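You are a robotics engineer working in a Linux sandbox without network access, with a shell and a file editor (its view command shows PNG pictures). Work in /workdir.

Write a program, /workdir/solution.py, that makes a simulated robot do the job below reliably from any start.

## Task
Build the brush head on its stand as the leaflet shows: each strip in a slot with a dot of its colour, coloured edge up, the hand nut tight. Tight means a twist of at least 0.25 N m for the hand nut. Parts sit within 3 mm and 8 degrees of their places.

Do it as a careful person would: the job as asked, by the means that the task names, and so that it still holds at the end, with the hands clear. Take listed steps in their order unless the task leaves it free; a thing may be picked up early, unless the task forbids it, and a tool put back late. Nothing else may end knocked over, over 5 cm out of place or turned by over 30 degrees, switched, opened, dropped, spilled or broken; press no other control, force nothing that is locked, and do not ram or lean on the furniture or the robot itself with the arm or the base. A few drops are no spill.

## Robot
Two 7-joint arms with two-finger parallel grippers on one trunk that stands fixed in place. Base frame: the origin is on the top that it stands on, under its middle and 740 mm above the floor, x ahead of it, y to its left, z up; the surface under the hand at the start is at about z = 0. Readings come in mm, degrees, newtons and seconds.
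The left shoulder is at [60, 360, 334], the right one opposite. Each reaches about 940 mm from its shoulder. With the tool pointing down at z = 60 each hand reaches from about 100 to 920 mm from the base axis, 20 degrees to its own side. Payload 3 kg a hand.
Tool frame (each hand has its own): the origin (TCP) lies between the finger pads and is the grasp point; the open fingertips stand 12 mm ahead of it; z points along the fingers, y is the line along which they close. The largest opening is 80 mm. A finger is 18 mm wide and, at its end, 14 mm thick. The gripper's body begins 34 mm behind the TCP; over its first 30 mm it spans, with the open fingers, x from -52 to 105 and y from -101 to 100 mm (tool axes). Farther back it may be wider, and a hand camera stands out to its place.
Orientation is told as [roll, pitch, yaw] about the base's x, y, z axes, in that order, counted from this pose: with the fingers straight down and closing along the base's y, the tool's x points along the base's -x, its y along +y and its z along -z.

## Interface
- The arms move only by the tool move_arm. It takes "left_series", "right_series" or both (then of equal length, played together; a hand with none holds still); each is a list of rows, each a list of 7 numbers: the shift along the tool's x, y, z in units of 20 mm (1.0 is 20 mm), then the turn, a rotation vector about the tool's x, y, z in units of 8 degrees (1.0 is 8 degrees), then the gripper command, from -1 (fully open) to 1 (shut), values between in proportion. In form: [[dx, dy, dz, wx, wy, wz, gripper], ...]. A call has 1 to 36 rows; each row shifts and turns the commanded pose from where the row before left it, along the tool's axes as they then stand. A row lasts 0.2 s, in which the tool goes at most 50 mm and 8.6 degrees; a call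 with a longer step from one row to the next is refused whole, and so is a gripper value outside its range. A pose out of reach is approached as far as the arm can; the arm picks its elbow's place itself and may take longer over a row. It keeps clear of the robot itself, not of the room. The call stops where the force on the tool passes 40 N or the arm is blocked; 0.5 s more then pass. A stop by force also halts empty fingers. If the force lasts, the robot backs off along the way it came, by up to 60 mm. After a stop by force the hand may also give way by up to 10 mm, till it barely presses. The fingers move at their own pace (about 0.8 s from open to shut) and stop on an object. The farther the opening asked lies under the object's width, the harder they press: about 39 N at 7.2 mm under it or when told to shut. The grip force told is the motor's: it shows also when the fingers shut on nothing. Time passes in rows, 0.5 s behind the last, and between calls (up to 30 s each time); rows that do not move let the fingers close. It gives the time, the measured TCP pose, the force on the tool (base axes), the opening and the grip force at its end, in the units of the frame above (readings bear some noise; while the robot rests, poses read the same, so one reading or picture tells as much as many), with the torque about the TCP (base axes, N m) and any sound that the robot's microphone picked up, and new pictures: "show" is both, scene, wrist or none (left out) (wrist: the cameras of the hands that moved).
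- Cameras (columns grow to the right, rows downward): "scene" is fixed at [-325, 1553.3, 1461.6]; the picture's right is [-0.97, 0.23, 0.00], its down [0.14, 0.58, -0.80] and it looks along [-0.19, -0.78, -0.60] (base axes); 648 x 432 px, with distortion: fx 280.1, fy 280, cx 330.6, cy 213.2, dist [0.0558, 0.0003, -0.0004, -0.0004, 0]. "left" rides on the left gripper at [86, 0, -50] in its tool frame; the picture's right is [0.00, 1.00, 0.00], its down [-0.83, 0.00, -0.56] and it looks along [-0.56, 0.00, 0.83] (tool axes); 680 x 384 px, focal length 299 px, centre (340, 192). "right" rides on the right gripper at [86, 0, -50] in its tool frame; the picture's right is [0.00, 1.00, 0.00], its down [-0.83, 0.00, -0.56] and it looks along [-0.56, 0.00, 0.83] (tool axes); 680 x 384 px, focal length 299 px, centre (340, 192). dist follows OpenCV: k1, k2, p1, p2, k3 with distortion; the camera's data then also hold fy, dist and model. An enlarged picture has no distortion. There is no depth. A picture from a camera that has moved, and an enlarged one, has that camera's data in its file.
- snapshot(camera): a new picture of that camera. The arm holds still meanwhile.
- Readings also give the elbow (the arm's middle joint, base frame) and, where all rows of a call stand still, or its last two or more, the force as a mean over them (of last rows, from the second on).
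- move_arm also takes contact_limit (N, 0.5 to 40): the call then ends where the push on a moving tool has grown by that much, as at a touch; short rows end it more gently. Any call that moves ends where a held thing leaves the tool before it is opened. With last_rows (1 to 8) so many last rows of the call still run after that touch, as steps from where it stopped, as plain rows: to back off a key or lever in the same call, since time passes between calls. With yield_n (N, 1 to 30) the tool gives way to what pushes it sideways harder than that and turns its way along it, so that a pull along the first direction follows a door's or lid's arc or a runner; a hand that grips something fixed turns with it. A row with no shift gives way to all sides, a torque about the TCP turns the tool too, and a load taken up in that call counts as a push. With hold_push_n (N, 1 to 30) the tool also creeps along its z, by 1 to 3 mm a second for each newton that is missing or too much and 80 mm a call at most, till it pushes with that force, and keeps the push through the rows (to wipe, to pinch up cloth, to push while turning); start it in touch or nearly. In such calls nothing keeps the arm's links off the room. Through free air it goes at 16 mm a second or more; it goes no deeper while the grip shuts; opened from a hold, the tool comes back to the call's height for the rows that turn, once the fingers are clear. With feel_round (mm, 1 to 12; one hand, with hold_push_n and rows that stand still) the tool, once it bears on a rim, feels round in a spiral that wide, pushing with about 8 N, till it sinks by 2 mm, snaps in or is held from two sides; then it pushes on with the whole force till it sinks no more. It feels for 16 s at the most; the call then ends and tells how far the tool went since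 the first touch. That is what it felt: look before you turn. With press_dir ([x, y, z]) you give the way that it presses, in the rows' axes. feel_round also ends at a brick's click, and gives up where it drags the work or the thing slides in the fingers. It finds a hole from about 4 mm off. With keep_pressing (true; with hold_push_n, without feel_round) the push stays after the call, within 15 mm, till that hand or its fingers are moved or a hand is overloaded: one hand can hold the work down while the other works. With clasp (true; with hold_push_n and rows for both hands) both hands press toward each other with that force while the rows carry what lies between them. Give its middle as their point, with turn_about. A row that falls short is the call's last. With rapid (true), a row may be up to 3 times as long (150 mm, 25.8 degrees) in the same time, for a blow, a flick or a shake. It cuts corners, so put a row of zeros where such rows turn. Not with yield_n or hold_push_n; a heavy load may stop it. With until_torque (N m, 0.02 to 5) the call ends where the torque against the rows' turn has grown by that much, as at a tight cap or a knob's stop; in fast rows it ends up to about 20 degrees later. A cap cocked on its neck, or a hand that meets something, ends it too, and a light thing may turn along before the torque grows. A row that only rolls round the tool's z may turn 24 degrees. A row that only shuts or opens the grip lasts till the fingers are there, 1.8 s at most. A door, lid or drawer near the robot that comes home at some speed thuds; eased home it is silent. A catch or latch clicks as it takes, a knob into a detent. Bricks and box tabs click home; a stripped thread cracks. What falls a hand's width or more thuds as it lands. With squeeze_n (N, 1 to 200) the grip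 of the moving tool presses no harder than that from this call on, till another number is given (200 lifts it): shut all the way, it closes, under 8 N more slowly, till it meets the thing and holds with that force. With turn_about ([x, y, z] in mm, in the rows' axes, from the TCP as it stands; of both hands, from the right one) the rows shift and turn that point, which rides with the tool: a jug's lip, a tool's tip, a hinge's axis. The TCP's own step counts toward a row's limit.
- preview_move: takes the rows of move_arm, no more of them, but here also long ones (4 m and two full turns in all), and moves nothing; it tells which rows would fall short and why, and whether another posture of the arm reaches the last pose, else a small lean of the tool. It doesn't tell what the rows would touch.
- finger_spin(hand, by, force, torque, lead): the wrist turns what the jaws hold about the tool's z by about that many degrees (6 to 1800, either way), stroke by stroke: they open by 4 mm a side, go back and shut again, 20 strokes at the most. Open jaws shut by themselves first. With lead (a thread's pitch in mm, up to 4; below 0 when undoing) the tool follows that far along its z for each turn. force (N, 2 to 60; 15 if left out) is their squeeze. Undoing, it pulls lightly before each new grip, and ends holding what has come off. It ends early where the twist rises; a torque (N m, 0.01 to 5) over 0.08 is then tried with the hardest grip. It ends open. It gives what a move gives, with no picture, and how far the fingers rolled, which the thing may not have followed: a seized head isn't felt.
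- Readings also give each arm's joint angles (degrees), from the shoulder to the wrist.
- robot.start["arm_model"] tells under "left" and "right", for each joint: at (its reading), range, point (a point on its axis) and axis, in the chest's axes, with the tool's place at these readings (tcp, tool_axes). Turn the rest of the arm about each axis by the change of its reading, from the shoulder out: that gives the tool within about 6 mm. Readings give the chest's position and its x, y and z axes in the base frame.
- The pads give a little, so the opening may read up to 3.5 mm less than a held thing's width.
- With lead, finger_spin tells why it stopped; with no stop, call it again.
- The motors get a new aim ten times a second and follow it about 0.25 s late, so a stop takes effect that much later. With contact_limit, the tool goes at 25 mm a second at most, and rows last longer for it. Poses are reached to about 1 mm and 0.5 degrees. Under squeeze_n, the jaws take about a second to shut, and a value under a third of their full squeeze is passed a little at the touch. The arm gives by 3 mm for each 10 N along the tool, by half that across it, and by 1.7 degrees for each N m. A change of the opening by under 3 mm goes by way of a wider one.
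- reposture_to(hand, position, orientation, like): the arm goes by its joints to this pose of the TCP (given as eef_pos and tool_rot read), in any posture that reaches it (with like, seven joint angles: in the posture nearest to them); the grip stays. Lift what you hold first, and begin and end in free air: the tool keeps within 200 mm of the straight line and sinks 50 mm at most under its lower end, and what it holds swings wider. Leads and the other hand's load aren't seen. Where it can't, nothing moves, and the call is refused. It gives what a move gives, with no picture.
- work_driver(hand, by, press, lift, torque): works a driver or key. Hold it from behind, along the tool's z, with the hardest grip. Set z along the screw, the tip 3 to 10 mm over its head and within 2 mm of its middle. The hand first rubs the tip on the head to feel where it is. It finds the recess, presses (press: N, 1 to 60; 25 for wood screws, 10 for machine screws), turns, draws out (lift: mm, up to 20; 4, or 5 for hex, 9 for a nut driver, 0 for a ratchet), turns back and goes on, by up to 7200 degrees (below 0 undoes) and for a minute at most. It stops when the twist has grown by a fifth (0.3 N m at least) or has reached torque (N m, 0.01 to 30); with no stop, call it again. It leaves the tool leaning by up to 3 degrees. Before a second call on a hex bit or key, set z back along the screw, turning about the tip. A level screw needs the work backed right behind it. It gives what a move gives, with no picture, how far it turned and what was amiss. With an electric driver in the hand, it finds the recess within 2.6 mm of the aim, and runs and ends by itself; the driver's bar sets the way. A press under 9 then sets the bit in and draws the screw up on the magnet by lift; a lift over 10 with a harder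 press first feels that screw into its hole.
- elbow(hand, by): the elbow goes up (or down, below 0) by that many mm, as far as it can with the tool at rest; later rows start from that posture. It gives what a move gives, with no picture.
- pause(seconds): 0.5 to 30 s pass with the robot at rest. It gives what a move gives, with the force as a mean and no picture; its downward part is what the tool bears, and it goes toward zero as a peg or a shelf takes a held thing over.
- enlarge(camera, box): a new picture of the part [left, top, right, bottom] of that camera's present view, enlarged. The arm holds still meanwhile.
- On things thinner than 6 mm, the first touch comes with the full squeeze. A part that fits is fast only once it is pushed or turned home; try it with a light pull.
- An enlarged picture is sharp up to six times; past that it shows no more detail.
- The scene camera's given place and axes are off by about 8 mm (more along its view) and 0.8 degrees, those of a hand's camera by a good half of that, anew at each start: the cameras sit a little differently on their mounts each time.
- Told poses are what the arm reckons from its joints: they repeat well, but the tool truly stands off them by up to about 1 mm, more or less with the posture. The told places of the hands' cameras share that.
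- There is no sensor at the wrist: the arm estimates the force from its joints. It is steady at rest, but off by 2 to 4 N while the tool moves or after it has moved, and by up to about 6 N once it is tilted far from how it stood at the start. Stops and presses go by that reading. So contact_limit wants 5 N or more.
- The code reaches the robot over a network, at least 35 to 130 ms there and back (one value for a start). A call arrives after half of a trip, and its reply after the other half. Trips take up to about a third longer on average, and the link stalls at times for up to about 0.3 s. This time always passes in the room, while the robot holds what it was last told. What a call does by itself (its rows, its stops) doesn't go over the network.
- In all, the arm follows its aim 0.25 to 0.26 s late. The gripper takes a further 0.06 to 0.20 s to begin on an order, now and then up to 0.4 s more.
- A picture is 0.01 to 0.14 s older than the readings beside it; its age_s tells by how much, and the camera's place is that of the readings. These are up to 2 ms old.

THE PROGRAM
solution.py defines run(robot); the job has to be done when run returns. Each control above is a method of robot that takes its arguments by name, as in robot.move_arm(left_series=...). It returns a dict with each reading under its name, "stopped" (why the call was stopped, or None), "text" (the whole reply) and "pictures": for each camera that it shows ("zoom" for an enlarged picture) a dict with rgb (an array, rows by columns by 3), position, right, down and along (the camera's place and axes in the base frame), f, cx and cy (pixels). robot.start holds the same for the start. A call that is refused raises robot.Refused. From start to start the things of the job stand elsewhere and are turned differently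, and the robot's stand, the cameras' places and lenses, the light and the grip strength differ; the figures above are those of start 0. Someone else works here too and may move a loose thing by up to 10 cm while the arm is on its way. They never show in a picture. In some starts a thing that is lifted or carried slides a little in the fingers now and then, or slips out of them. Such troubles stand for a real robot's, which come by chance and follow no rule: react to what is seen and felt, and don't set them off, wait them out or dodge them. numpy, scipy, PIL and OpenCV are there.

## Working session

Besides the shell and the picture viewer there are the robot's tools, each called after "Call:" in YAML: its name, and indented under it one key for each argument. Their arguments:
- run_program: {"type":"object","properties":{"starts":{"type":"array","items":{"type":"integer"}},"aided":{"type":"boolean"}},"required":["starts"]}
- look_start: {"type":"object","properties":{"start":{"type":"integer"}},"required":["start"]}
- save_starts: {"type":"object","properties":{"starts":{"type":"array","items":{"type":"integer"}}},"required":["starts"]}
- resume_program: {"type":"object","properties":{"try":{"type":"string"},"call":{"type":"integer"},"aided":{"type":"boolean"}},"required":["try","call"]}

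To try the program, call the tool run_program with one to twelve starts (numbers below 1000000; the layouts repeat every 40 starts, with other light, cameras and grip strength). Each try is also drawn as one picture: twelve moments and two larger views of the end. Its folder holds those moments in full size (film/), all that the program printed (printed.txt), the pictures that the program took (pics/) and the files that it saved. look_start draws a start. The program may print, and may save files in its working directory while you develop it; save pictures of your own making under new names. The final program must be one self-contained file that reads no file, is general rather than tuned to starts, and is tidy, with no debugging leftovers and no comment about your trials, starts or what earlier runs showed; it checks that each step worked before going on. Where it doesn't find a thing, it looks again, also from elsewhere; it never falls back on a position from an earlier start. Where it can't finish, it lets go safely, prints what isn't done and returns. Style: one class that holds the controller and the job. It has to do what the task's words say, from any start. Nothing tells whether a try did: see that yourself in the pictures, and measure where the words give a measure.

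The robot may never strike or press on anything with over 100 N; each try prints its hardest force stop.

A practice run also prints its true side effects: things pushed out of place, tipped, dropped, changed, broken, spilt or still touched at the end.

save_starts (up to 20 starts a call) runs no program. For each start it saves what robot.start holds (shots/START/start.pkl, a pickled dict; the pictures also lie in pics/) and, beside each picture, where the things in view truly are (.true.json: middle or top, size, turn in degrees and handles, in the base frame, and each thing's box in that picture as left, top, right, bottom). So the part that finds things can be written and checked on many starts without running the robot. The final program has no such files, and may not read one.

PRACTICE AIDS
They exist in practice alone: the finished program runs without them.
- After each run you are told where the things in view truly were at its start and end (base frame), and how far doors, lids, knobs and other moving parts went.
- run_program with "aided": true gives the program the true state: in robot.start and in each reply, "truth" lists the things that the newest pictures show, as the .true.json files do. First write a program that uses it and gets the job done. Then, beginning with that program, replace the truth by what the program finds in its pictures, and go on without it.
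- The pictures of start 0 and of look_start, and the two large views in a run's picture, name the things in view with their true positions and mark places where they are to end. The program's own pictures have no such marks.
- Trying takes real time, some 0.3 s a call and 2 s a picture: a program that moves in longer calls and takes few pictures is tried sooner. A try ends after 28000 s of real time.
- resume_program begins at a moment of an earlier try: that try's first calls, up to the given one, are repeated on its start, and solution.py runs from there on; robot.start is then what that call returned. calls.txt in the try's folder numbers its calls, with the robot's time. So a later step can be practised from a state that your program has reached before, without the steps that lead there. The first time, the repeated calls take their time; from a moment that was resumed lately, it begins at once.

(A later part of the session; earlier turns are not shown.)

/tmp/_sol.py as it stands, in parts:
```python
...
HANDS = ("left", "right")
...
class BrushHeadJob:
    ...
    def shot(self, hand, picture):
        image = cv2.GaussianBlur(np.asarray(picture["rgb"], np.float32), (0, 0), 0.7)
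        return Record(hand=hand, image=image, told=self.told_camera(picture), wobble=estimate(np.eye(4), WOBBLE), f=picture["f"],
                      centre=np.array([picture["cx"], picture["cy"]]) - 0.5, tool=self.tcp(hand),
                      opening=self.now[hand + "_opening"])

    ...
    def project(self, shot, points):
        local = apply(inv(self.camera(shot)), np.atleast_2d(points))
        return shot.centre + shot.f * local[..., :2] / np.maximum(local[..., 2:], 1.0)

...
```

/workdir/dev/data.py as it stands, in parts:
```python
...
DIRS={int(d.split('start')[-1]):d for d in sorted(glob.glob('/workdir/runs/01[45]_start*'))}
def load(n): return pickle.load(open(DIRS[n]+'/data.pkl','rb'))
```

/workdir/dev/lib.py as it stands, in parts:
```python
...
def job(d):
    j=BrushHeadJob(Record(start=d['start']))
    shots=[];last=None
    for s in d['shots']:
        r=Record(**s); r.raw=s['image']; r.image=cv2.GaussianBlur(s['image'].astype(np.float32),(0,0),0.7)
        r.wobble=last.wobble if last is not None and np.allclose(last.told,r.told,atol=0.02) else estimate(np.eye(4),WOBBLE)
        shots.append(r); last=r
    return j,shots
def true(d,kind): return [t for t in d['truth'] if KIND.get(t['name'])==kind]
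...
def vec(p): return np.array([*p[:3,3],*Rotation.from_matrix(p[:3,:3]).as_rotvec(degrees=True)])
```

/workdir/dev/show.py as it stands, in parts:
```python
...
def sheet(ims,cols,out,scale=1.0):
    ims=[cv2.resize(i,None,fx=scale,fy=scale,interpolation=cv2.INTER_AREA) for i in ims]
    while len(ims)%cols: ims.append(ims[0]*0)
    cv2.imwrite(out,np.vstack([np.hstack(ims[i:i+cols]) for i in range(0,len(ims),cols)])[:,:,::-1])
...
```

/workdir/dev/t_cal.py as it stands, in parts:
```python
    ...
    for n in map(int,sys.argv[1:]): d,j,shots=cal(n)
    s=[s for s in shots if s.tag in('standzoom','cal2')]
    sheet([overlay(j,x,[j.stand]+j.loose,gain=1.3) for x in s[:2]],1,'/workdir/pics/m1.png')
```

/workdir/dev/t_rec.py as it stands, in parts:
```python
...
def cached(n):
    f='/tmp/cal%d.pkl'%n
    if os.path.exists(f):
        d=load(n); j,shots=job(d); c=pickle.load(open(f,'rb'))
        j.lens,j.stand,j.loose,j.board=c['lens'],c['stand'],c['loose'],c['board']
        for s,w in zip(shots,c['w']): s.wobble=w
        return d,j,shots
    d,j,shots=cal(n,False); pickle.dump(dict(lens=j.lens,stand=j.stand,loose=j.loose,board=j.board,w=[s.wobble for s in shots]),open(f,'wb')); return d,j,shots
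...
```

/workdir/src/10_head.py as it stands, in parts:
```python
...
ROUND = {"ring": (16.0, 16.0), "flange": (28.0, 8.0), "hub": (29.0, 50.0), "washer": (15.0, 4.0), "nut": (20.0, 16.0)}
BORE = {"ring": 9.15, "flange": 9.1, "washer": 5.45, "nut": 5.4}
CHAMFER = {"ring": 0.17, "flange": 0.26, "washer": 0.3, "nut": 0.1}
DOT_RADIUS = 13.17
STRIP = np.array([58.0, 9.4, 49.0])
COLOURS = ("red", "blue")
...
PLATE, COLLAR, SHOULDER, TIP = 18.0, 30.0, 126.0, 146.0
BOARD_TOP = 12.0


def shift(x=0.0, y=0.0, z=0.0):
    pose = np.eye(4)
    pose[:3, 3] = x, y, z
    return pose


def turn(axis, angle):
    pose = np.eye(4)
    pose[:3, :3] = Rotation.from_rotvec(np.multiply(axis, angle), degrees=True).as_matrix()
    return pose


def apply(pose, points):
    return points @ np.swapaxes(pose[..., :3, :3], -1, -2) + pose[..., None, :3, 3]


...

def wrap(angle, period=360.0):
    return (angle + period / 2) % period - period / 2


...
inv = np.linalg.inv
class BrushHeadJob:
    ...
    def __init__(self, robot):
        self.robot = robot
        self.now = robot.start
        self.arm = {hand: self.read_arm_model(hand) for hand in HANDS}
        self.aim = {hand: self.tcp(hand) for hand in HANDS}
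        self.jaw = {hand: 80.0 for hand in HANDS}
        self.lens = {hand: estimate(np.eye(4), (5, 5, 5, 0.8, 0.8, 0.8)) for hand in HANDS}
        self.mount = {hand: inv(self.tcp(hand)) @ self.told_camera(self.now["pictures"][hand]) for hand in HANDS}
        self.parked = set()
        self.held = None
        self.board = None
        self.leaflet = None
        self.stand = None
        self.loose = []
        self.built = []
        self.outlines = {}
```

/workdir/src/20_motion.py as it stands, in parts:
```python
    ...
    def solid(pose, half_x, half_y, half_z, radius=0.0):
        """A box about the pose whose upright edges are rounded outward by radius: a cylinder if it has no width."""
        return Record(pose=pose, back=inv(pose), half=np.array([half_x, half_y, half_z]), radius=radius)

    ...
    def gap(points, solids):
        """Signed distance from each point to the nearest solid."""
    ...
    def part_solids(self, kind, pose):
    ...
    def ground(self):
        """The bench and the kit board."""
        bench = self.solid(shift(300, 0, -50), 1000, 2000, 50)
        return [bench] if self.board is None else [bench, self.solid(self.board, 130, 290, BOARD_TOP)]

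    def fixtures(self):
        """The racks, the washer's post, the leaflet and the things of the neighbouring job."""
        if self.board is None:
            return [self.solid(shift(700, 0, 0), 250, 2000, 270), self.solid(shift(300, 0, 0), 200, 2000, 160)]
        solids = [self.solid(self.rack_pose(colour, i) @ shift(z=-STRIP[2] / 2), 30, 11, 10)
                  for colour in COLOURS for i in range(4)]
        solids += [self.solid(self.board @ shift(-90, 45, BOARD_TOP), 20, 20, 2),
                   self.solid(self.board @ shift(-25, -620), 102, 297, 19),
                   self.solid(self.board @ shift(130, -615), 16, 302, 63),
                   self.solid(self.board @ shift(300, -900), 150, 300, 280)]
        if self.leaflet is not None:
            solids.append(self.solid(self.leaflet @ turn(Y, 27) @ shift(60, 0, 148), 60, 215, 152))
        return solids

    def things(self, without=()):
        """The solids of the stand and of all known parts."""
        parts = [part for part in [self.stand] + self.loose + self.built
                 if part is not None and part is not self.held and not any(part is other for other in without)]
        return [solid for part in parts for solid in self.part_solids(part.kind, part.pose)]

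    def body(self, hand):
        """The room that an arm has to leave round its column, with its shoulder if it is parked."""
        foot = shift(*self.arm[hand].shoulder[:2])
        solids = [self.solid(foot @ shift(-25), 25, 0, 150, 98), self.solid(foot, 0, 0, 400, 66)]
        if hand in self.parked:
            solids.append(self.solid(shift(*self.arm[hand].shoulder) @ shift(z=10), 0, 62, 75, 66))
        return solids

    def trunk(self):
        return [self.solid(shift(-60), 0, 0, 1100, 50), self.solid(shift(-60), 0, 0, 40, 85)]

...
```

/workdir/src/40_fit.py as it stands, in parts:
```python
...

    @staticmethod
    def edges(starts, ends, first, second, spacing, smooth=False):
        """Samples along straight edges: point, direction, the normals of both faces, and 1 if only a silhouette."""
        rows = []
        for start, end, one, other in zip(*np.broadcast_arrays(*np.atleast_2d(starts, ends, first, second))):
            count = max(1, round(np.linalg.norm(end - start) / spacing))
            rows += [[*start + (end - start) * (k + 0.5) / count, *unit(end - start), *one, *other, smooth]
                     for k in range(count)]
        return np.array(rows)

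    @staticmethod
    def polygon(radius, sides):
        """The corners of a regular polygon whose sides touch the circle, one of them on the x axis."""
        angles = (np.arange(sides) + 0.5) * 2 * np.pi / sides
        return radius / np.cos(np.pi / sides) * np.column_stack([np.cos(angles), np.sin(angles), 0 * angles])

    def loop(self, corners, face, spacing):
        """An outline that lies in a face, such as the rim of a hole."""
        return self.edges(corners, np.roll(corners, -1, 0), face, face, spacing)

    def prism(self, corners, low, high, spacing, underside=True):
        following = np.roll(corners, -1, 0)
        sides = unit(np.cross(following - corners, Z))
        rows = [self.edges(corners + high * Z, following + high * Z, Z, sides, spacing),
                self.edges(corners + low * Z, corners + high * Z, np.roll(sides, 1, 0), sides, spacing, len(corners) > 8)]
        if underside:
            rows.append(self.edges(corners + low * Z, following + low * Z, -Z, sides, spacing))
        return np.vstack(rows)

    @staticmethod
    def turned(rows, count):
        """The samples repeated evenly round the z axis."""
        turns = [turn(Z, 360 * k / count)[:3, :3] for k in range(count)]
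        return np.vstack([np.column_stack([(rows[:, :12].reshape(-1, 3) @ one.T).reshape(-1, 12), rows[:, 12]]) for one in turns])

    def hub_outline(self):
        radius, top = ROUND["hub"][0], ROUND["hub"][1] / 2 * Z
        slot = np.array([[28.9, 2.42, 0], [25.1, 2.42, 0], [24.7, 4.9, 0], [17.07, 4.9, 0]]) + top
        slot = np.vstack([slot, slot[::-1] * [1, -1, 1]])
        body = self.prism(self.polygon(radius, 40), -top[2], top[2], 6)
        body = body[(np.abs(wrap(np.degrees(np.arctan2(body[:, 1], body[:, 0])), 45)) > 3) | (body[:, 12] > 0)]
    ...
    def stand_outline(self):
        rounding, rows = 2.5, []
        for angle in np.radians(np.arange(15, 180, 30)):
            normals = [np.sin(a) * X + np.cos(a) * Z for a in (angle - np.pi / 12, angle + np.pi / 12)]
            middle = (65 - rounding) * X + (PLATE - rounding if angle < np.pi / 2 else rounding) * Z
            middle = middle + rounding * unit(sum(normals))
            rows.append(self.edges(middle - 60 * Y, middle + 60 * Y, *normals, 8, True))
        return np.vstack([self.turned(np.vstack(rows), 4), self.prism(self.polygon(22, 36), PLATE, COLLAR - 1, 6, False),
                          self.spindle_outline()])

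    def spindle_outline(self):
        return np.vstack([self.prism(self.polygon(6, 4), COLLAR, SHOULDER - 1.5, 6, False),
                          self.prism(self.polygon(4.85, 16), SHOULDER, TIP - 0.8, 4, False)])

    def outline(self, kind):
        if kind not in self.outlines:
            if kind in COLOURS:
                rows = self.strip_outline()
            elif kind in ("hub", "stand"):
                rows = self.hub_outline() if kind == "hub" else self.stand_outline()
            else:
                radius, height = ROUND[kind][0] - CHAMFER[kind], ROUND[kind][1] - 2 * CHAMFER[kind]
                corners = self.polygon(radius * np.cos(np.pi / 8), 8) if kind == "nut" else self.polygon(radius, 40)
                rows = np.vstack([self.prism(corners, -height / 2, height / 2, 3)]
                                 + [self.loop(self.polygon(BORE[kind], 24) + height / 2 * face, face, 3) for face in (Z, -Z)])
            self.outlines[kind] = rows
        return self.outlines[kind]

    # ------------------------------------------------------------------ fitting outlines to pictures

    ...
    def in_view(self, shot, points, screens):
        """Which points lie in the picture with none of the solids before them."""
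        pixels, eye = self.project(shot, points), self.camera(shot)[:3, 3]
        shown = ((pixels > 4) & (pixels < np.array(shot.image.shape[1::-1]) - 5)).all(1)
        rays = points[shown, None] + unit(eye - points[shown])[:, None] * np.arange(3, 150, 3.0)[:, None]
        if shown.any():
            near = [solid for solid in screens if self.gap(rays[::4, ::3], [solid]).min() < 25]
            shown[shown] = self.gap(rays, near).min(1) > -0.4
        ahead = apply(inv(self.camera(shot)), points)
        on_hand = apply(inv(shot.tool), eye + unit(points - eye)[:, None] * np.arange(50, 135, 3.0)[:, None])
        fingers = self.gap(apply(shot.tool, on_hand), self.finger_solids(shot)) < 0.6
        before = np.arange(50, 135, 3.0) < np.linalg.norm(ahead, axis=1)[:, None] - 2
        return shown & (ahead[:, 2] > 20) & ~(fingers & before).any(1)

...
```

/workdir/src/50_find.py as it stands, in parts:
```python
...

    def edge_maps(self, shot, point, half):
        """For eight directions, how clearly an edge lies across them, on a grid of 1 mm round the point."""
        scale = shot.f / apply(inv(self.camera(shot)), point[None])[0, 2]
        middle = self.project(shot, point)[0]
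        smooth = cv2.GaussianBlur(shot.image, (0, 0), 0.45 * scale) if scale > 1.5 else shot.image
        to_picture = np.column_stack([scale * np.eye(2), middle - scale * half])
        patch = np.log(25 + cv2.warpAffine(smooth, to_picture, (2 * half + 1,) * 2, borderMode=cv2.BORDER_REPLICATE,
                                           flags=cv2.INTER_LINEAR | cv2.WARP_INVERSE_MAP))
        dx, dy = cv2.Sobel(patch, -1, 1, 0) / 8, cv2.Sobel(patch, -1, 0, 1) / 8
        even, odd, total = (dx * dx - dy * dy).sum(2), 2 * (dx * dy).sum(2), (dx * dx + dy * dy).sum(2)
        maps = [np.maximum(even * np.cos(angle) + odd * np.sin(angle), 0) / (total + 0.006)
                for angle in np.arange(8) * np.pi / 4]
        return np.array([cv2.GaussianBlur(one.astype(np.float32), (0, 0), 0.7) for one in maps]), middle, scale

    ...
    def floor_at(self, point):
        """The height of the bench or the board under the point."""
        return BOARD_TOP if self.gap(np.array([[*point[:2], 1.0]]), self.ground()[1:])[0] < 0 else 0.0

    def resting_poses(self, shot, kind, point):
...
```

View /workdir/pics/m1.png

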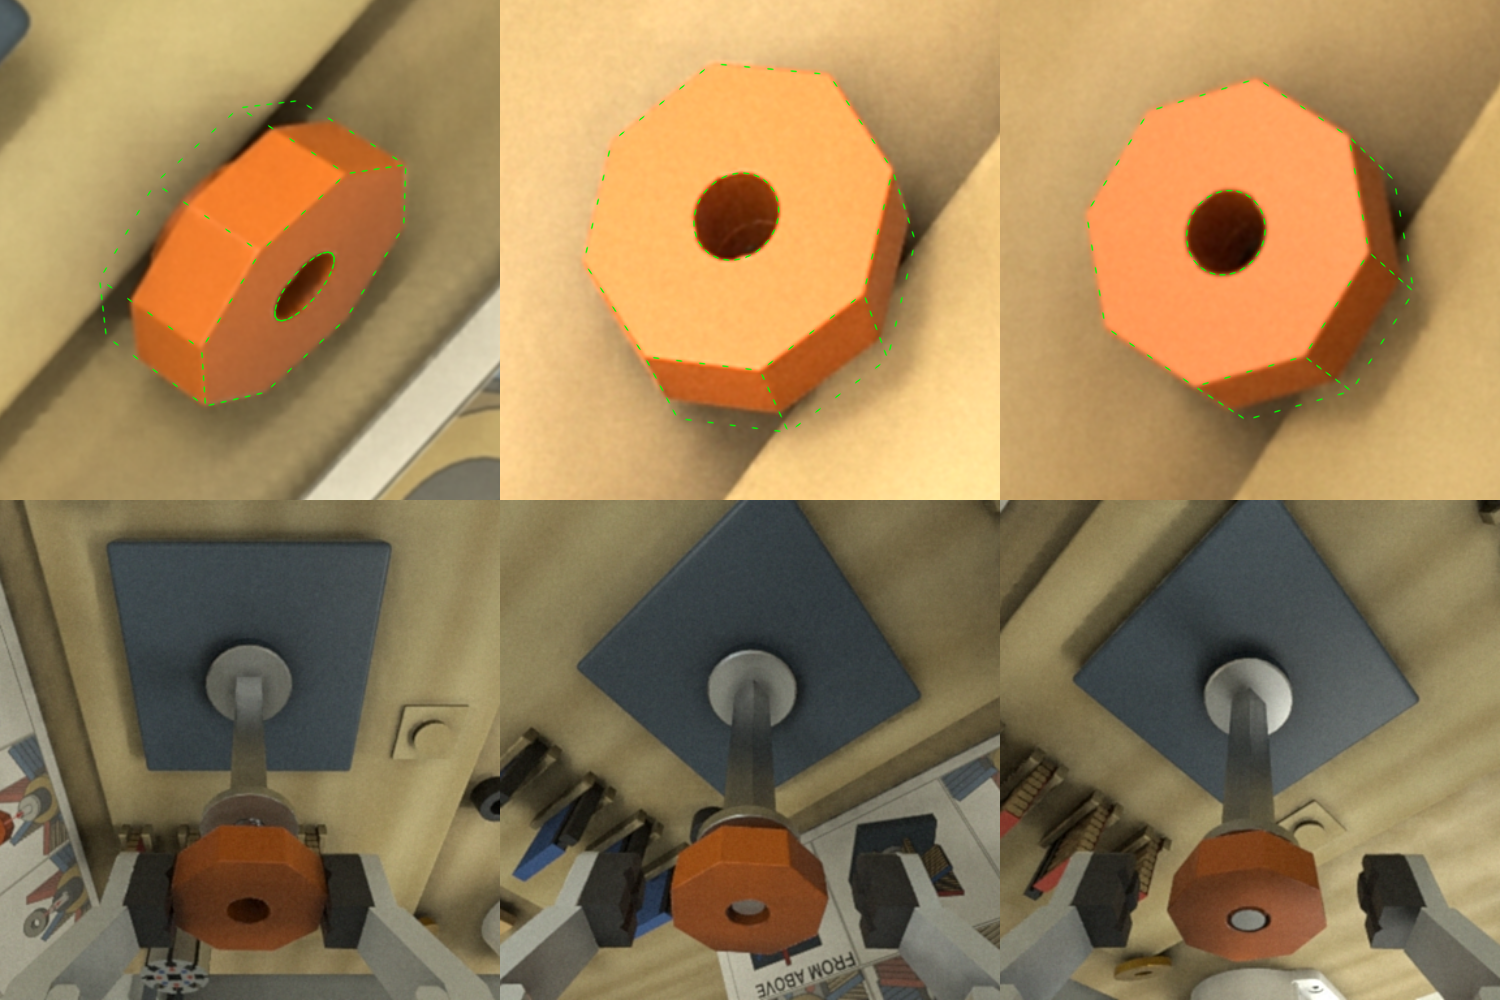

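```bash
cd /workdir
python3 - <<'EOF'
p='/workdir/src/40_fit.py'; s=open(p).read()
old=s[s.index("    def outline(self, kind):"):s.index("    # ------------------------------------------------------------------ fitting")]
new='''    def round_outline(self, kind):
        radius, top = ROUND[kind][0] - CHAMFER[kind], ROUND[kind][1] / 2 - CHAMFER[kind]
        rows = [self.loop(self.polygon(BORE[kind], 24) + top * face, face, 3) for face in (Z, -Z)]
        if kind == "nut":
            rows += [self.prism(self.polygon(radius * np.cos(np.pi / 8), 8), top - 11.8, top, 3),
                     self.loop(self.polygon(12, 24) - top * Z, -Z, 3)]
        else:
            rows.append(self.prism(self.polygon(radius, 40), -top, top, 3))
        return np.vstack(rows)

    def outline(self, kind):
        if kind not in self.outlines:
            special = {"red": self.strip_outline, "blue": self.strip_outline, "hub": self.hub_outline, "stand": self.stand_outline}
            self.outlines[kind] = special[kind]() if kind in special else self.round_outline(kind)
        return self.outlines[kind]

'''
s=s.replace(old,new)
old=s[s.index("        return np.vstack([self.turned(np.vstack(rows), 4), self.prism(self.polygon(22"):s.index("    def round_outline")]
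s=s.replace(old,'''        return np.vstack([self.turned(np.vstack(rows), 4), self.prism(self.polygon(22, 36), PLATE, COLLAR - 1, 6, False),
                          self.prism(self.polygon(6, 4), COLLAR, SHOULDER - 1.5, 6, False),
                          self.prism(self.polygon(4.85, 16), SHOULDER, TIP - 0.8, 4, False)])

''')
open(p,'w').write(s)
p='/workdir/src/10_head.py'; s=open(p).read()
s=s.replace('"washer": 0.3, "nut": 0.1}','"washer": 0.08, "nut": 0.1}').replace('"washer": 5.45','"washer": 5.35')
s=s.replace("        self.parked = set()\n","        self.wood = {}\n        self.parked = set()\n")
s=s.replace('''def wrap(''','''def ramp(values, start, end):
    return np.clip((values - start) / (end - start), 0, 1)


def wrap(''')
open(p,'w').write(s)
p='/workdir/src/50_find.py'; s=open(p).read()
s=s.replace('''    def edge_maps(''','''    @staticmethod
    def hues(colours):
        """Redness, blueness and brightness on a log scale, where a colour cast is only an offset."""
        red, green, blue = np.moveaxis(np.log(np.maximum(colours, 0) + 6), -1, 0)
        return np.stack([red - green, blue - green, (red + green + blue) / 3], -1)

    def learn_wood(self, shot):
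        """Takes the bench's colour in a wide picture as that camera's reference."""
        hues = self.hues(shot.image[::4, ::4]).reshape(-1, 3)
        wooden = hues[np.hypot(hues[:, 0] - 0.14, hues[:, 1] + 0.38) < 0.2]
        if len(wooden) > 500 or shot.hand not in self.wood:
            self.wood[shot.hand] = np.median(wooden if len(wooden) else hues, 0)

    def tint(self, shot, kind, points):
        """How much the picture has the colour of this kind of thing at the points, from 0 to 1; 0 outside it."""
        pixels = self.project(shot, points.reshape(-1, 3)).astype(np.float32).reshape(len(points), -1, 2)
        colours = cv2.remap(shot.image, pixels[..., 0], pixels[..., 1], cv2.INTER_LINEAR, borderValue=(-1, -1, -1))
        red, blue, light = np.moveaxis(self.hues(colours) - self.wood[shot.hand], -1, 0)
        grey = ramp(blue, 0.03, 0.13) * ramp(red, 0.04, -0.01) * ramp(blue, 0.46, 0.36)
        tints = {"red": lambda: ramp(red, 0.05, 0.35) * ramp(blue, -0.12, 0.0),
                 "blue": lambda: ramp(red, -0.16, -0.27) * ramp(blue, 0.38, 0.52),
                 "stand": lambda: ramp(red, -0.1, -0.16) * ramp(blue, 0.25, 0.32) * ramp(blue, 0.56, 0.46) * ramp(light, 0.1, -0.1),
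                 "ring": lambda: grey * ramp(red, -0.19, -0.14) * ramp(light, 0.05, -0.25),
                 "flange": lambda: ramp(blue, -0.08, -0.25) * ramp(red, 0.3, 0.22),
                 "nut": lambda: ramp(red, 0.17, 0.3) * ramp(blue, 0.03, -0.05),
                 "hub": lambda: grey * ramp(light, -0.8, -0.5), "washer": lambda: grey * ramp(light, -0.5, -0.3),
                 "leaflet": lambda: grey * ramp(light, -0.3, 0.0)}
        return (tints[kind]() * (colours[..., 1] >= 0)).astype(np.float32).reshape(points.shape[:-1])

    @staticmethod
    def level_grid(height):
        """Points over the bench, GRID mm apart."""
        x, y = np.meshgrid(np.arange(20, 720, GRID), np.arange(-800, 1000, GRID), indexing="ij")
        return np.stack([x, y, np.full_like(x, height)], -1)

    @staticmethod
    def ring_mean(values, inner, outer):
        """The mean of a map over the ring between two radii round each of its points."""
        steps = np.arange(-(outer // GRID), outer // GRID + 1) * GRID
        radii = np.hypot(*np.meshgrid(steps, steps))
        kernel = ((radii >= inner) & (radii <= outer)).astype(np.float32)
        return cv2.filter2D(values, -1, kernel / kernel.sum(), borderType=cv2.BORDER_CONSTANT)

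    @staticmethod
    def peaks(values, least, apart):
        """The cells of a map's local maxima, highest first."""
        size = int(apart / GRID) * 2 + 1
        smooth = cv2.GaussianBlur(values, (0, 0), 1.5)
        cells = np.argwhere((smooth >= cv2.dilate(smooth, np.ones((size, size)))) & (smooth > least))
        return [tuple(cell) for cell in cells[np.argsort(-smooth[tuple(cells.T)])][:12]]

    def spot_kit(self, shot):
        """The likeliest pose of the stand, as a dark square between the two rows of strips, with its score."""
        grid = self.level_grid(BOARD_TOP + PLATE)
        slate = self.tint(shot, "stand", grid)
        square = self.ring_mean(slate, 28, 68) - 0.7 * self.ring_mean(slate, 92, 104)
        along = np.stack(np.meshgrid(np.arange(-55, 95, 3.0), np.arange(-20, 21, 5.0), [STRIP[2]]), -1).reshape(-1, 3)
        best = (0.0, None)
        for cell in self.peaks(square, 0.25, 40):
            for yaw in np.arange(0, 360, 3.0):
                pose = shift(*grid[cell][:2], BOARD_TOP) @ turn(Z, yaw)
                rows = [self.tint(shot, colour, apply(pose, along + side * 160 * Y)).mean() for colour, side in zip(COLOURS, (1, -1))]
                around = self.tint(shot, "stand", apply(pose, self.loop(self.polygon(57, 4) + PLATE * Z, Z, 10)[:, :3])).mean()
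                score = square[cell] * around * np.prod(np.minimum(rows, 0.25) / 0.25) ** 0.5
                best = max(best, (score, pose), key=lambda entry: entry[0])
        return best

    def spot_leaflet(self, shots):
        """The pose of the middle of the leaflet's lower edge, which shows as a white line behind the board."""
        across, along = np.arange(125, 260, 1.5), np.arange(-330, 331, 6.0)
        line = np.stack(np.meshgrid(across, along, [1.0], indexing="ij"), -1)[:, :, 0]
        best = (0.0, None)
        for yaw in np.arange(-10, 10.1, 1.0):
            frame = self.board @ shift(190) @ turn(Z, yaw) @ shift(-190)
            points = apply(frame, line)
            white = np.sort([self.tint(shot, "leaflet", points) for shot in shots], 0)[-3:].mean(0)
            step = white[3:] - np.maximum.accumulate(white, 0)[:-3]
            score = cv2.blur(np.maximum(step, 0), (70, 1), borderType=cv2.BORDER_CONSTANT)
            i, k = np.unravel_index(score.argmax(), score.shape)
            best = max(best, (score[i, k], frame @ shift(across[i] + 2.25, along[k])), key=lambda entry: entry[0])
        return best[1] if best[0] > 0.3 else None

    def seeds(self, shot, kind):
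        """Places on the bench where the picture has the colour and the size of a loose part of this kind."""
        radius, height = ROUND[kind]
        grid = self.level_grid(6 + height if kind == "hub" else 14.0 + 10 * (kind == "washer"))
        tint = self.tint(shot, kind, grid)
        if kind == "hub":
            dots = [self.ring_mean(self.tint(shot, colour, grid), 9, 17) for colour in COLOURS]
            score = 4 * np.sqrt(np.maximum(np.minimum(dots[0], 0.25) * np.minimum(dots[1] + 0.03, 0.25), 0))
            score *= ramp(self.ring_mean(tint, 17, 28), 0.1, 0.4)
        else:
            score = self.ring_mean(tint, radius / 3, radius) - 0.7 * self.ring_mean(tint, radius + 8, radius + 14)
        cells = self.peaks(score, 0.2, radius)
        points = np.array([grid[cell] for cell in cells]).reshape(-1, 3)
        screens = self.things() + self.trunk() + self.body("left")[1:] + self.body("right")[1:] + self.leaflet_solids(14)
        good = self.in_view(shot, points, screens) & (np.abs(apply(inv(self.board), points)[:, 1]) < 480)
        return [(score[cell], point) for cell, point, ok in zip(cells, points, good) if ok]

    def edge_maps(''')
s=s.replace('''        """The height of the bench or the board under the point."""
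''','''        """The height of the bench, the board, the washer's post or the stand's plate under the point."""
''').replace('''        return BOARD_TOP if self.gap(np.array([[*point[:2], 1.0]]), self.ground()[1:])[0] < 0 else 0.0
''','''        heights = np.array([BOARD_TOP + PLATE, POST_TOP, BOARD_TOP, 0.0])
        floors = self.ground() + self.part_solids("stand", self.stand.pose)[:1] + [self.post()]
        return heights[np.argmax(self.gap(np.array([[*point[:2], height - 1] for height in heights]), floors) < 0)]
''')
open(p,'w').write(s)
p='/workdir/src/10_head.py'; s=open(p).read()
s=s.replace("BOARD_TOP = 12.0\n","BOARD_TOP, POST_TOP = 12.0, 20.0\nGRID = 2.0\n")
open(p,'w').write(s)
p='/workdir/src/20_motion.py'; s=open(p).read()
s=s.replace('''        solids += [self.solid(self.board @ shift(-90, 45, BOARD_TOP), 20, 20, 2),
''','''        solids += [self.solid(self.board @ shift(-90, 45, BOARD_TOP), 20, 20, 2), self.post(),
''')
s=s.replace('''        if self.leaflet is not None:
            solids.append(self.solid(self.leaflet @ turn(Y, 27) @ shift(60, 0, 148), 60, 215, 152))
        return solids
''','''        return solids + self.leaflet_solids()
''')
s=s.replace('''    def fixtures(self):''','''    def post(self):
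        return self.solid(self.board @ shift(-90, 45), 0, 0, POST_TOP, 9)

    def leaflet_solids(self, inset=0.0):
        if self.leaflet is None:
            return []
        return [self.solid(self.leaflet @ shift(inset) @ turn(Y, 27) @ shift(150, 0, 148), 150, 214, 152)]

    def fixtures(self):''')
open(p,'w').write(s)
EOF
cd dev; cat > t_seed.py <<'EOF'
from t_rec import *
for n in sorted(DIRS):
    d=load(n); j,shots=job(d); S=np.array(true(d,'stand')[0]['centre']); out=[]
    t0=time.time()
    for s in shots[:2]:
        j.learn_wood(s); sc,p=j.spot_kit(s); out.append('%.2f %s'%(sc,'-' if p is None else (vec(p)[[0,1,5]]-[S[0],S[1],0]).round()))
    t1=time.time()-t0
    d,j,shots=cached(n); wide=[s for s in shots if isinstance(s.tag,str) and s.tag!='standzoom']
    for s in wide: j.learn_wood(s)
    t0=time.time(); j.leaflet=j.spot_leaflet(wide); L=[t for t in d['truth'] if t['name']=='leaflet']
    print(n,out,'%.1f %.1f'%(t1,time.time()-t0),'leaflet',vec(j.leaflet)[[0,1,5]] if j.leaflet is not None else None,(L[0]['centre'][:2],L[0]['yaw']) if L else '')
    line=''
    for kind in ROUND:
        T=[np.array(t['centre']) for t in true(d,kind)]; hits=[[] for _ in T]; false=[]
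        for s in wide:
            for sc,p in j.seeds(s,kind):
                e=[np.hypot(*(p-t)[:2]) for t in T]
                if min(e)<25: hits[np.argmin(e)].append(sc)
                else: false.append((round(float(sc),2),int(p[0]),int(p[1])))
        line+='   %s %s F%d %s'%(kind,['%d:%.2f'%(len(h),max(h,default=0)) for h in hits],len(false),sorted(false)[::-1][:1])
    print(line.replace("'",""))
EOF
python3 t_seed.py
```

```text
0 ['0.89 [-3. -5.  0.]', '0.86 [5. 1. 3.]'] 0.5 0.2 leaflet [500.65 150.06  -2.  ] ([596.0, 138.0], -92.0)
   ring [10:0.94, 12:0.95] F45 [(0.79, 372, 96)]   flange [6:0.98, 8:1.00] F10 [(0.78, 700, 44)]   hub [7:0.58] F52 [(0.91, 534, 76)]   washer [13:1.00] F88 [(0.9, 366, 96)]   nut [6:1.00] F11 [(0.4, 544, 218)]
2 ['0.92 [ 3. -5.  0.]', '0.22 [ 1. -1.  3.]'] 0.3 0.2 leaflet [515.91  92.76   1.  ] ([611.0, 84.0], -89.0)
   ring [12:0.95, 13:0.95] F46 [(0.83, 38, 4)]   flange [6:0.99, 7:1.00] F19 [(0.46, 710, 28)]   hub [0:0.00] F48 [(0.92, 550, 18)]   washer [13:1.00] F73 [(0.92, 366, 48)]   nut [9:0.97] F10 [(0.47, 568, 156)]
4 ['0.89 [9. 1. 0.]', '0.86 [-1. -5.  0.]'] 0.3 0.2 leaflet [502.76 208.54   1.  ] ([597.0, 200.0], -89.0)
   ring [13:0.92, 11:0.96] F45 [(0.87, 36, 22)]   flange [5:1.00, 6:1.00] F17 [(0.74, 694, 176)]   hub [2:0.47] F46 [(0.96, 538, 136)]   washer [13:1.00] F83 [(0.88, 538, -10)]   nut [9:1.00] F15 [(0.66, 570, 254)]
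5 ['0.93 [1. 1. 0.]', '0.25 [ 5. -3.  9.]'] 0.3 0.2 leaflet [513.75  51.     0.  ] ([610.0, 45.0], -90.0)
   ring [6:0.96, 12:0.94] F42 [(0.81, 40, 0)]   flange [10:1.00, 8:1.00] F17 [(0.48, 360, -418)]   hub [1:0.27] F46 [(0.91, 548, -20)]   washer [13:1.00] F68 [(0.92, 168, 410)]   nut [11:0.98] F15 [(0.58, 584, 130)]
12 ['0.90 [-1.  5.  3.]', '0.86 [1. 1. 0.]'] 0.3 0.2 leaflet [492.2   40.33   1.  ] ([587.0, 86.0], -89.0)
   ring [10:0.94, 8:0.92] F47 [(0.86, 656, 284)]   flange [10:1.00, 8:1.00] F8 [(0.7, 682, 12)]   hub [2:0.32] F59 [(0.88, 530, 24)]   washer [13:1.00] F80 [(0.9, 496, -2)]   nut [12:1.00] F15 [(0.43, 540, 132)]
14 ['0.89 [1. 3. 0.]', '0.85 [-5. -1.  0.]'] 0.3 0.2 leaflet [515.04 106.74   1.  ] ([610.0, 98.0], -89.0)
   ring [13:0.95, 13:0.93] F48 [(0.81, 678, 298)]   flange [10:1.00, 11:1.00] F21 [(0.45, 710, 28)]   hub [0:0.00] F51 [(0.86, 560, -64)]   washer [13:1.00] F81 [(0.87, 528, -100)]   nut [12:0.98] F16 [(0.49, 582, 182)]
16 ['0.90 [ 3. -7.  0.]', '0.85 [-1. -9.  0.]'] 0.4 0.2 leaflet [515.71 124.52   2.  ] ([611.0, 119.0], -88.0)
   ring [10:0.94, 6:0.99] F40 [(0.87, 370, 108)]   flange [7:1.00, 11:0.97] F15 [(0.5, 322, -372)]   hub [5:0.56] F49 [(0.93, 552, 52)]   washer [13:1.00] F76 [(0.87, 524, 28)]   nut [12:1.00] F17 [(0.58, 582, 204)]
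18 ['0.93 [ 5. -5.  0.]', '0.10 [ 5. -5. 15.]'] 0.4 0.2 leaflet [505.49  87.43  -1.  ] 
   ring [9:0.96, 9:0.97] F46 [(0.83, 38, 4)]   flange [9:1.00, 8:1.00] F19 [(0.7, 694, 18)]   hub [0:0.00] F57 [(0.91, 538, 14)]   washer [13:1.00] F64 [(0.86, 506, -4)]   nut [12:0.98] F12 [(0.6, 576, 118)]
22 ['0.89 [ 1. -3.  0.]', '0.84 [3. 1. 0.]'] 0.3 0.2 leaflet [513.75 101.     0.  ] ([610.0, 95.0], -90.0)
   ring [10:0.95, 12:0.87] F41 [(0.79, 38, 24)]   flange [8:0.99, 6:0.94] F8 [(0.45, 310, -370)]   hub [2:0.47] F50 [(0.91, 548, 32)]   washer [13:1.00] F79 [(0.94, 366, 98)]   nut [12:0.99] F14 [(0.48, 582, 180)]
23 ['0.00 -', '0.93 [-3. -1.  0.]'] 0.3 0.2 leaflet [505.64 412.16   2.  ] 
   ring [10:0.98, 12:0.92] F53 [(0.83, 698, 286)]   flange [8:1.00, 10:1.00] F13 [(0.46, 666, 350)]   hub [1:0.39] F45 [(0.84, 554, 252)]   washer [13:1.00] F83 [(0.89, 360, 394)]   nut [9:0.99] F10 [(0.44, 560, 456)]
26 ['0.89 [3. 1. 0.]', '0.85 [3. 3. 0.]'] 0.3 0.2 leaflet [515.25 107.     0.  ] ([610.0, 95.0], -90.0)
   ring [9:0.98, 10:0.95] F48 [(0.83, 34, 26)]   flange [6:1.00, 11:1.00] F13 [(0.5, 708, 26)]   hub [0:0.00] F50 [(0.87, 548, 30)]   washer [13:1.00] F86 [(0.88, 516, 12)]   nut [12:0.77] F17 [(0.5, 584, 180)]
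27 ['0.86 [-1. -3. -3.]', '0.84 [-1. -3.  0.]'] 0.3 0.2 leaflet [515.25 151.     0.  ] ([610.0, 145.0], -90.0)
   ring [9:0.91, 11:0.93] F34 [(0.81, 250, 196)]   flange [13:1.00, 8:1.00] F11 [(0.52, 706, 74)]   hub [2:0.37] F46 [(0.87, 548, 78)]   washer [13:1.00] F81 [(0.88, 518, -48)]   nut [11:0.99] F15 [(0.55, 582, 230)]
28 ['0.86 [-5. -5. -3.]', '0.84 [-1.  7.  0.]'] 0.4 0.2 leaflet [501.23 164.53  -3.  ] ([597.0, 148.0], -93.0)
   ring [12:0.97, 10:0.98] F37 [(0.79, 650, 230)]   flange [11:1.00, 6:0.90] F7 [(0.67, 686, 80)]   hub [5:0.61] F50 [(0.89, 534, 88)]   washer [13:1.00] F97 [(0.89, 108, 506)]   nut [10:1.00] F13 [(0.41, 550, 224)]
35 ['0.89 [ 1. -5.  0.]', '0.83 [1. 3. 0.]'] 0.5 0.2 leaflet [493.73 124.37   1.  ] ([588.0, 112.0], -89.0)
   ring [8:0.95, 10:0.95] F47 [(0.82, 368, 108)]   flange [9:1.00, 7:1.00] F12 [(0.67, 678, 46)]   hub [0:0.00] F50 [(0.89, 528, 48)]   washer [13:1.00] F86 [(0.89, 542, -10)]   nut [9:1.00] F11 [(0.48, 556, 198)]
39 ['0.00 -', '0.94 [-3. -1.  0.]'] 0.2 0.2 leaflet [493.63 459.63  -1.  ] 
   ring [9:0.97, 6:0.94] F36 [(0.8, 680, 238)]   flange [7:1.00, 10:1.00] F7 [(0.75, 696, 482)]   hub [5:0.73] F49 [(0.88, 534, 400)]   washer [12:1.00] F75 [(0.85, 462, 156)]   nut [7:1.00] F12 [(0.38, 538, 534)]
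```

```bash
cd /workdir; python3 - <<'EOF'
p='/workdir/src/40_fit.py'; s=open(p).read()
s=s.replace("self.gap(rays[::4, ::3], [solid]).min() < 25]","self.gap(rays[:, ::6], [solid]).min() < 10]")
open(p,'w').write(s)
p='/workdir/src/50_find.py'; s=open(p).read()
old=s[s.index('        if kind == "hub":\n            dots ='):s.index("    def edge_maps(")]
new='''        if kind == "hub":
            dots = self.ring_mean(self.tint(shot, "red", grid), 9, 17)
            score = ramp(dots, 0, 0.16) * ramp(dots, 0.45, 0.3) * ramp(self.ring_mean(tint, 0, 26), 0.1, 0.6)
        else:
            score = self.ring_mean(tint, radius / 3, radius) - 0.7 * self.ring_mean(tint, radius + 8, radius + 14)
        ahead, aside, _ = np.moveaxis(apply(inv(self.board), grid), -1, 0)
        limit = 210 if self.leaflet is None else (inv(self.board) @ self.leaflet)[0, 3] + 45
        cells = self.peaks(score * (ahead < limit) * (np.abs(aside) < 480), 0.2, radius)
        points = np.array([grid[cell] for cell in cells]).reshape(-1, 3)
        fixed = self.part_solids("stand", self.stand.pose)[1:] + self.trunk() + self.leaflet_solids(14)
        screens = fixed + [solid for hand in HANDS for solid in self.body(hand)[1:]] + [
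            solid for part in self.loose + self.built if part.kind != kind or part in self.built
            for solid in self.part_solids(part.kind, part.pose)]
        return [(score[cell], point) for cell, point, clear in zip(cells, points, self.in_view(shot, points, screens)) if clear]

'''
s=s.replace(old,new)
open(p,'w').write(s)
EOF
cd dev; python3 t_seed.py | grep -v leaflet
```

```text
   ring [10:0.94, 12:0.95] F35 [(0.78, 36, 26)]   flange [6:0.98, 8:1.00] F7 [(0.37, 310, -370)]   hub [7:0.80] F63 [(1.0, 534, 64)]   washer [13:1.00] F80 [(0.81, 530, -72)]   nut [6:1.00] F0 []
   ring [12:0.95, 13:0.95] F37 [(0.83, 38, 4)]   flange [6:0.99, 7:1.00] F14 [(0.46, 312, -418)]   hub [3:0.44] F63 [(1.0, 548, 2)]   washer [13:1.00] F81 [(0.84, 96, 290)]   nut [9:0.97] F0 []
   ring [13:0.92, 11:0.96] F41 [(0.87, 36, 22)]   flange [5:1.00, 6:1.00] F14 [(0.49, 322, -368)]   hub [4:0.79] F60 [(1.0, 538, 122)]   washer [14:1.00] F90 [(0.88, 538, -10)]   nut [9:1.00] F0 []
   ring [6:0.96, 12:0.94] F42 [(0.81, 40, 0)]   flange [10:1.00, 8:1.00] F15 [(0.48, 360, -418)]   hub [3:0.45] F64 [(1.0, 544, -36)]   washer [13:1.00] F82 [(0.92, 168, 410)]   nut [11:0.98] F0 []
   ring [11:0.94, 9:0.92] F46 [(0.83, 36, 28)]   flange [10:1.00, 8:1.00] F7 [(0.36, 284, -304)]   hub [4:0.49] F69 [(1.0, 528, 4)]   washer [13:1.00] F93 [(0.9, 496, -2)]   nut [12:1.00] F0 []
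   ring [13:0.95, 13:0.93] F40 [(0.77, 34, -22)]   flange [10:1.00, 11:1.00] F18 [(0.44, 282, -302)]   hub [2:0.38] F62 [(1.0, 550, 16)]   washer [13:1.00] F90 [(0.87, 528, -100)]   nut [12:0.98] F0 []
   ring [11:0.94, 6:0.99] F35 [(0.77, 36, 22)]   flange [7:1.00, 11:0.97] F13 [(0.5, 322, -372)]   hub [8:0.85] F59 [(1.0, 544, 32)]   washer [13:1.00] F85 [(0.87, 524, 28)]   nut [12:1.00] F0 []
   ring [9:0.96, 9:0.97] F42 [(0.83, 38, 4)]   flange [9:1.00, 8:1.00] F16 [(0.43, 326, -420)]   hub [2:0.35] F65 [(1.0, 532, -4)]   washer [13:1.00] F73 [(0.86, 506, -4)]   nut [12:0.98] F0 []
   ring [10:0.95, 12:0.87] F37 [(0.79, 38, 24)]   flange [8:0.99, 6:0.94] F6 [(0.45, 310, -370)]   hub [2:0.83] F63 [(1.0, 544, 14)]   washer [13:1.00] F87 [(0.86, 518, -96)]   nut [12:0.99] F0 []
   ring [10:0.98, 12:0.92] F59 [(0.74, 230, 616)]   flange [8:1.00, 10:1.00] F12 [(0.42, 378, 6)]   hub [2:0.58] F54 [(1.0, 538, 326)]   washer [13:1.00] F89 [(0.86, 524, 212)]   nut [9:0.99] F0 []
   ring [9:0.98, 10:0.95] F42 [(0.83, 34, 26)]   flange [6:1.00, 11:1.00] F10 [(0.41, 300, -372)]   hub [0:0.00] F66 [(1.0, 548, 14)]   washer [13:1.00] F86 [(0.88, 516, 12)]   nut [12:0.77] F0 []
   ring [9:0.91, 11:0.93] F32 [(0.81, 250, 196)]   flange [13:1.00, 8:1.00] F9 [(0.36, 408, -324)]   hub [4:0.65] F65 [(1.0, 548, 62)]   washer [13:1.00] F92 [(0.88, 518, -48)]   nut [11:0.99] F0 []
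   ring [12:0.97, 10:0.98] F33 [(0.76, 36, -22)]   flange [11:1.00, 6:0.90] F3 [(0.28, 380, -236)]   hub [6:0.89] F66 [(1.0, 532, 74)]   washer [13:1.00] F89 [(0.89, 108, 506)]   nut [10:1.00] F1 [(0.24, 224, -144)]
   ring [8:0.95, 10:0.95] F45 [(0.81, 398, 394)]   flange [9:1.00, 7:1.00] F9 [(0.46, 304, -370)]   hub [0:0.00] F67 [(1.0, 528, 30)]   washer [13:1.00] F83 [(0.82, 466, -320)]   nut [9:1.00] F1 [(0.24, 520, -60)]
   ring [9:0.97, 6:0.94] F44 [(0.75, 36, 922)]   flange [7:1.00, 10:1.00] F4 [(0.23, 352, 118)]   hub [5:0.83] F63 [(1.0, 526, 390)]   washer [12:1.00] F81 [(0.85, 462, 156)]   nut [7:1.00] F0 []
```

```bash
cd /workdir/dev; cat > t_v.py <<'EOF'
from t_rec import *
ims=[]
for n in (26,35,14,18,2,22):
    d,j,shots=cached(n); c=np.array(true(d,'hub')[0]['centre']); k=0
    for s in shots:
        if not isinstance(s.tag,str) or s.tag=='standzoom': continue
        if j.in_view(s,(c+Z*24)[None],[])[0] and k<5:
            p=j.project(s,c+Z*24)[0].astype(int); im=cv2.copyMakeBorder(s.raw,50,50,50,50,0)[p[1]:p[1]+100,p[0]:p[0]+100]
            im=cv2.resize(im,(250,250),interpolation=cv2.INTER_CUBIC); cv2.putText(im,'%d %s %s'%(n,s.hand[0],s.tag),(3,15),0,.5,(0,255,0)); ims.append(im); k+=1
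sheet(ims,6,'/workdir/pics/m1.png')
EOF
python3 t_v.py
```

```text
(no output)
```

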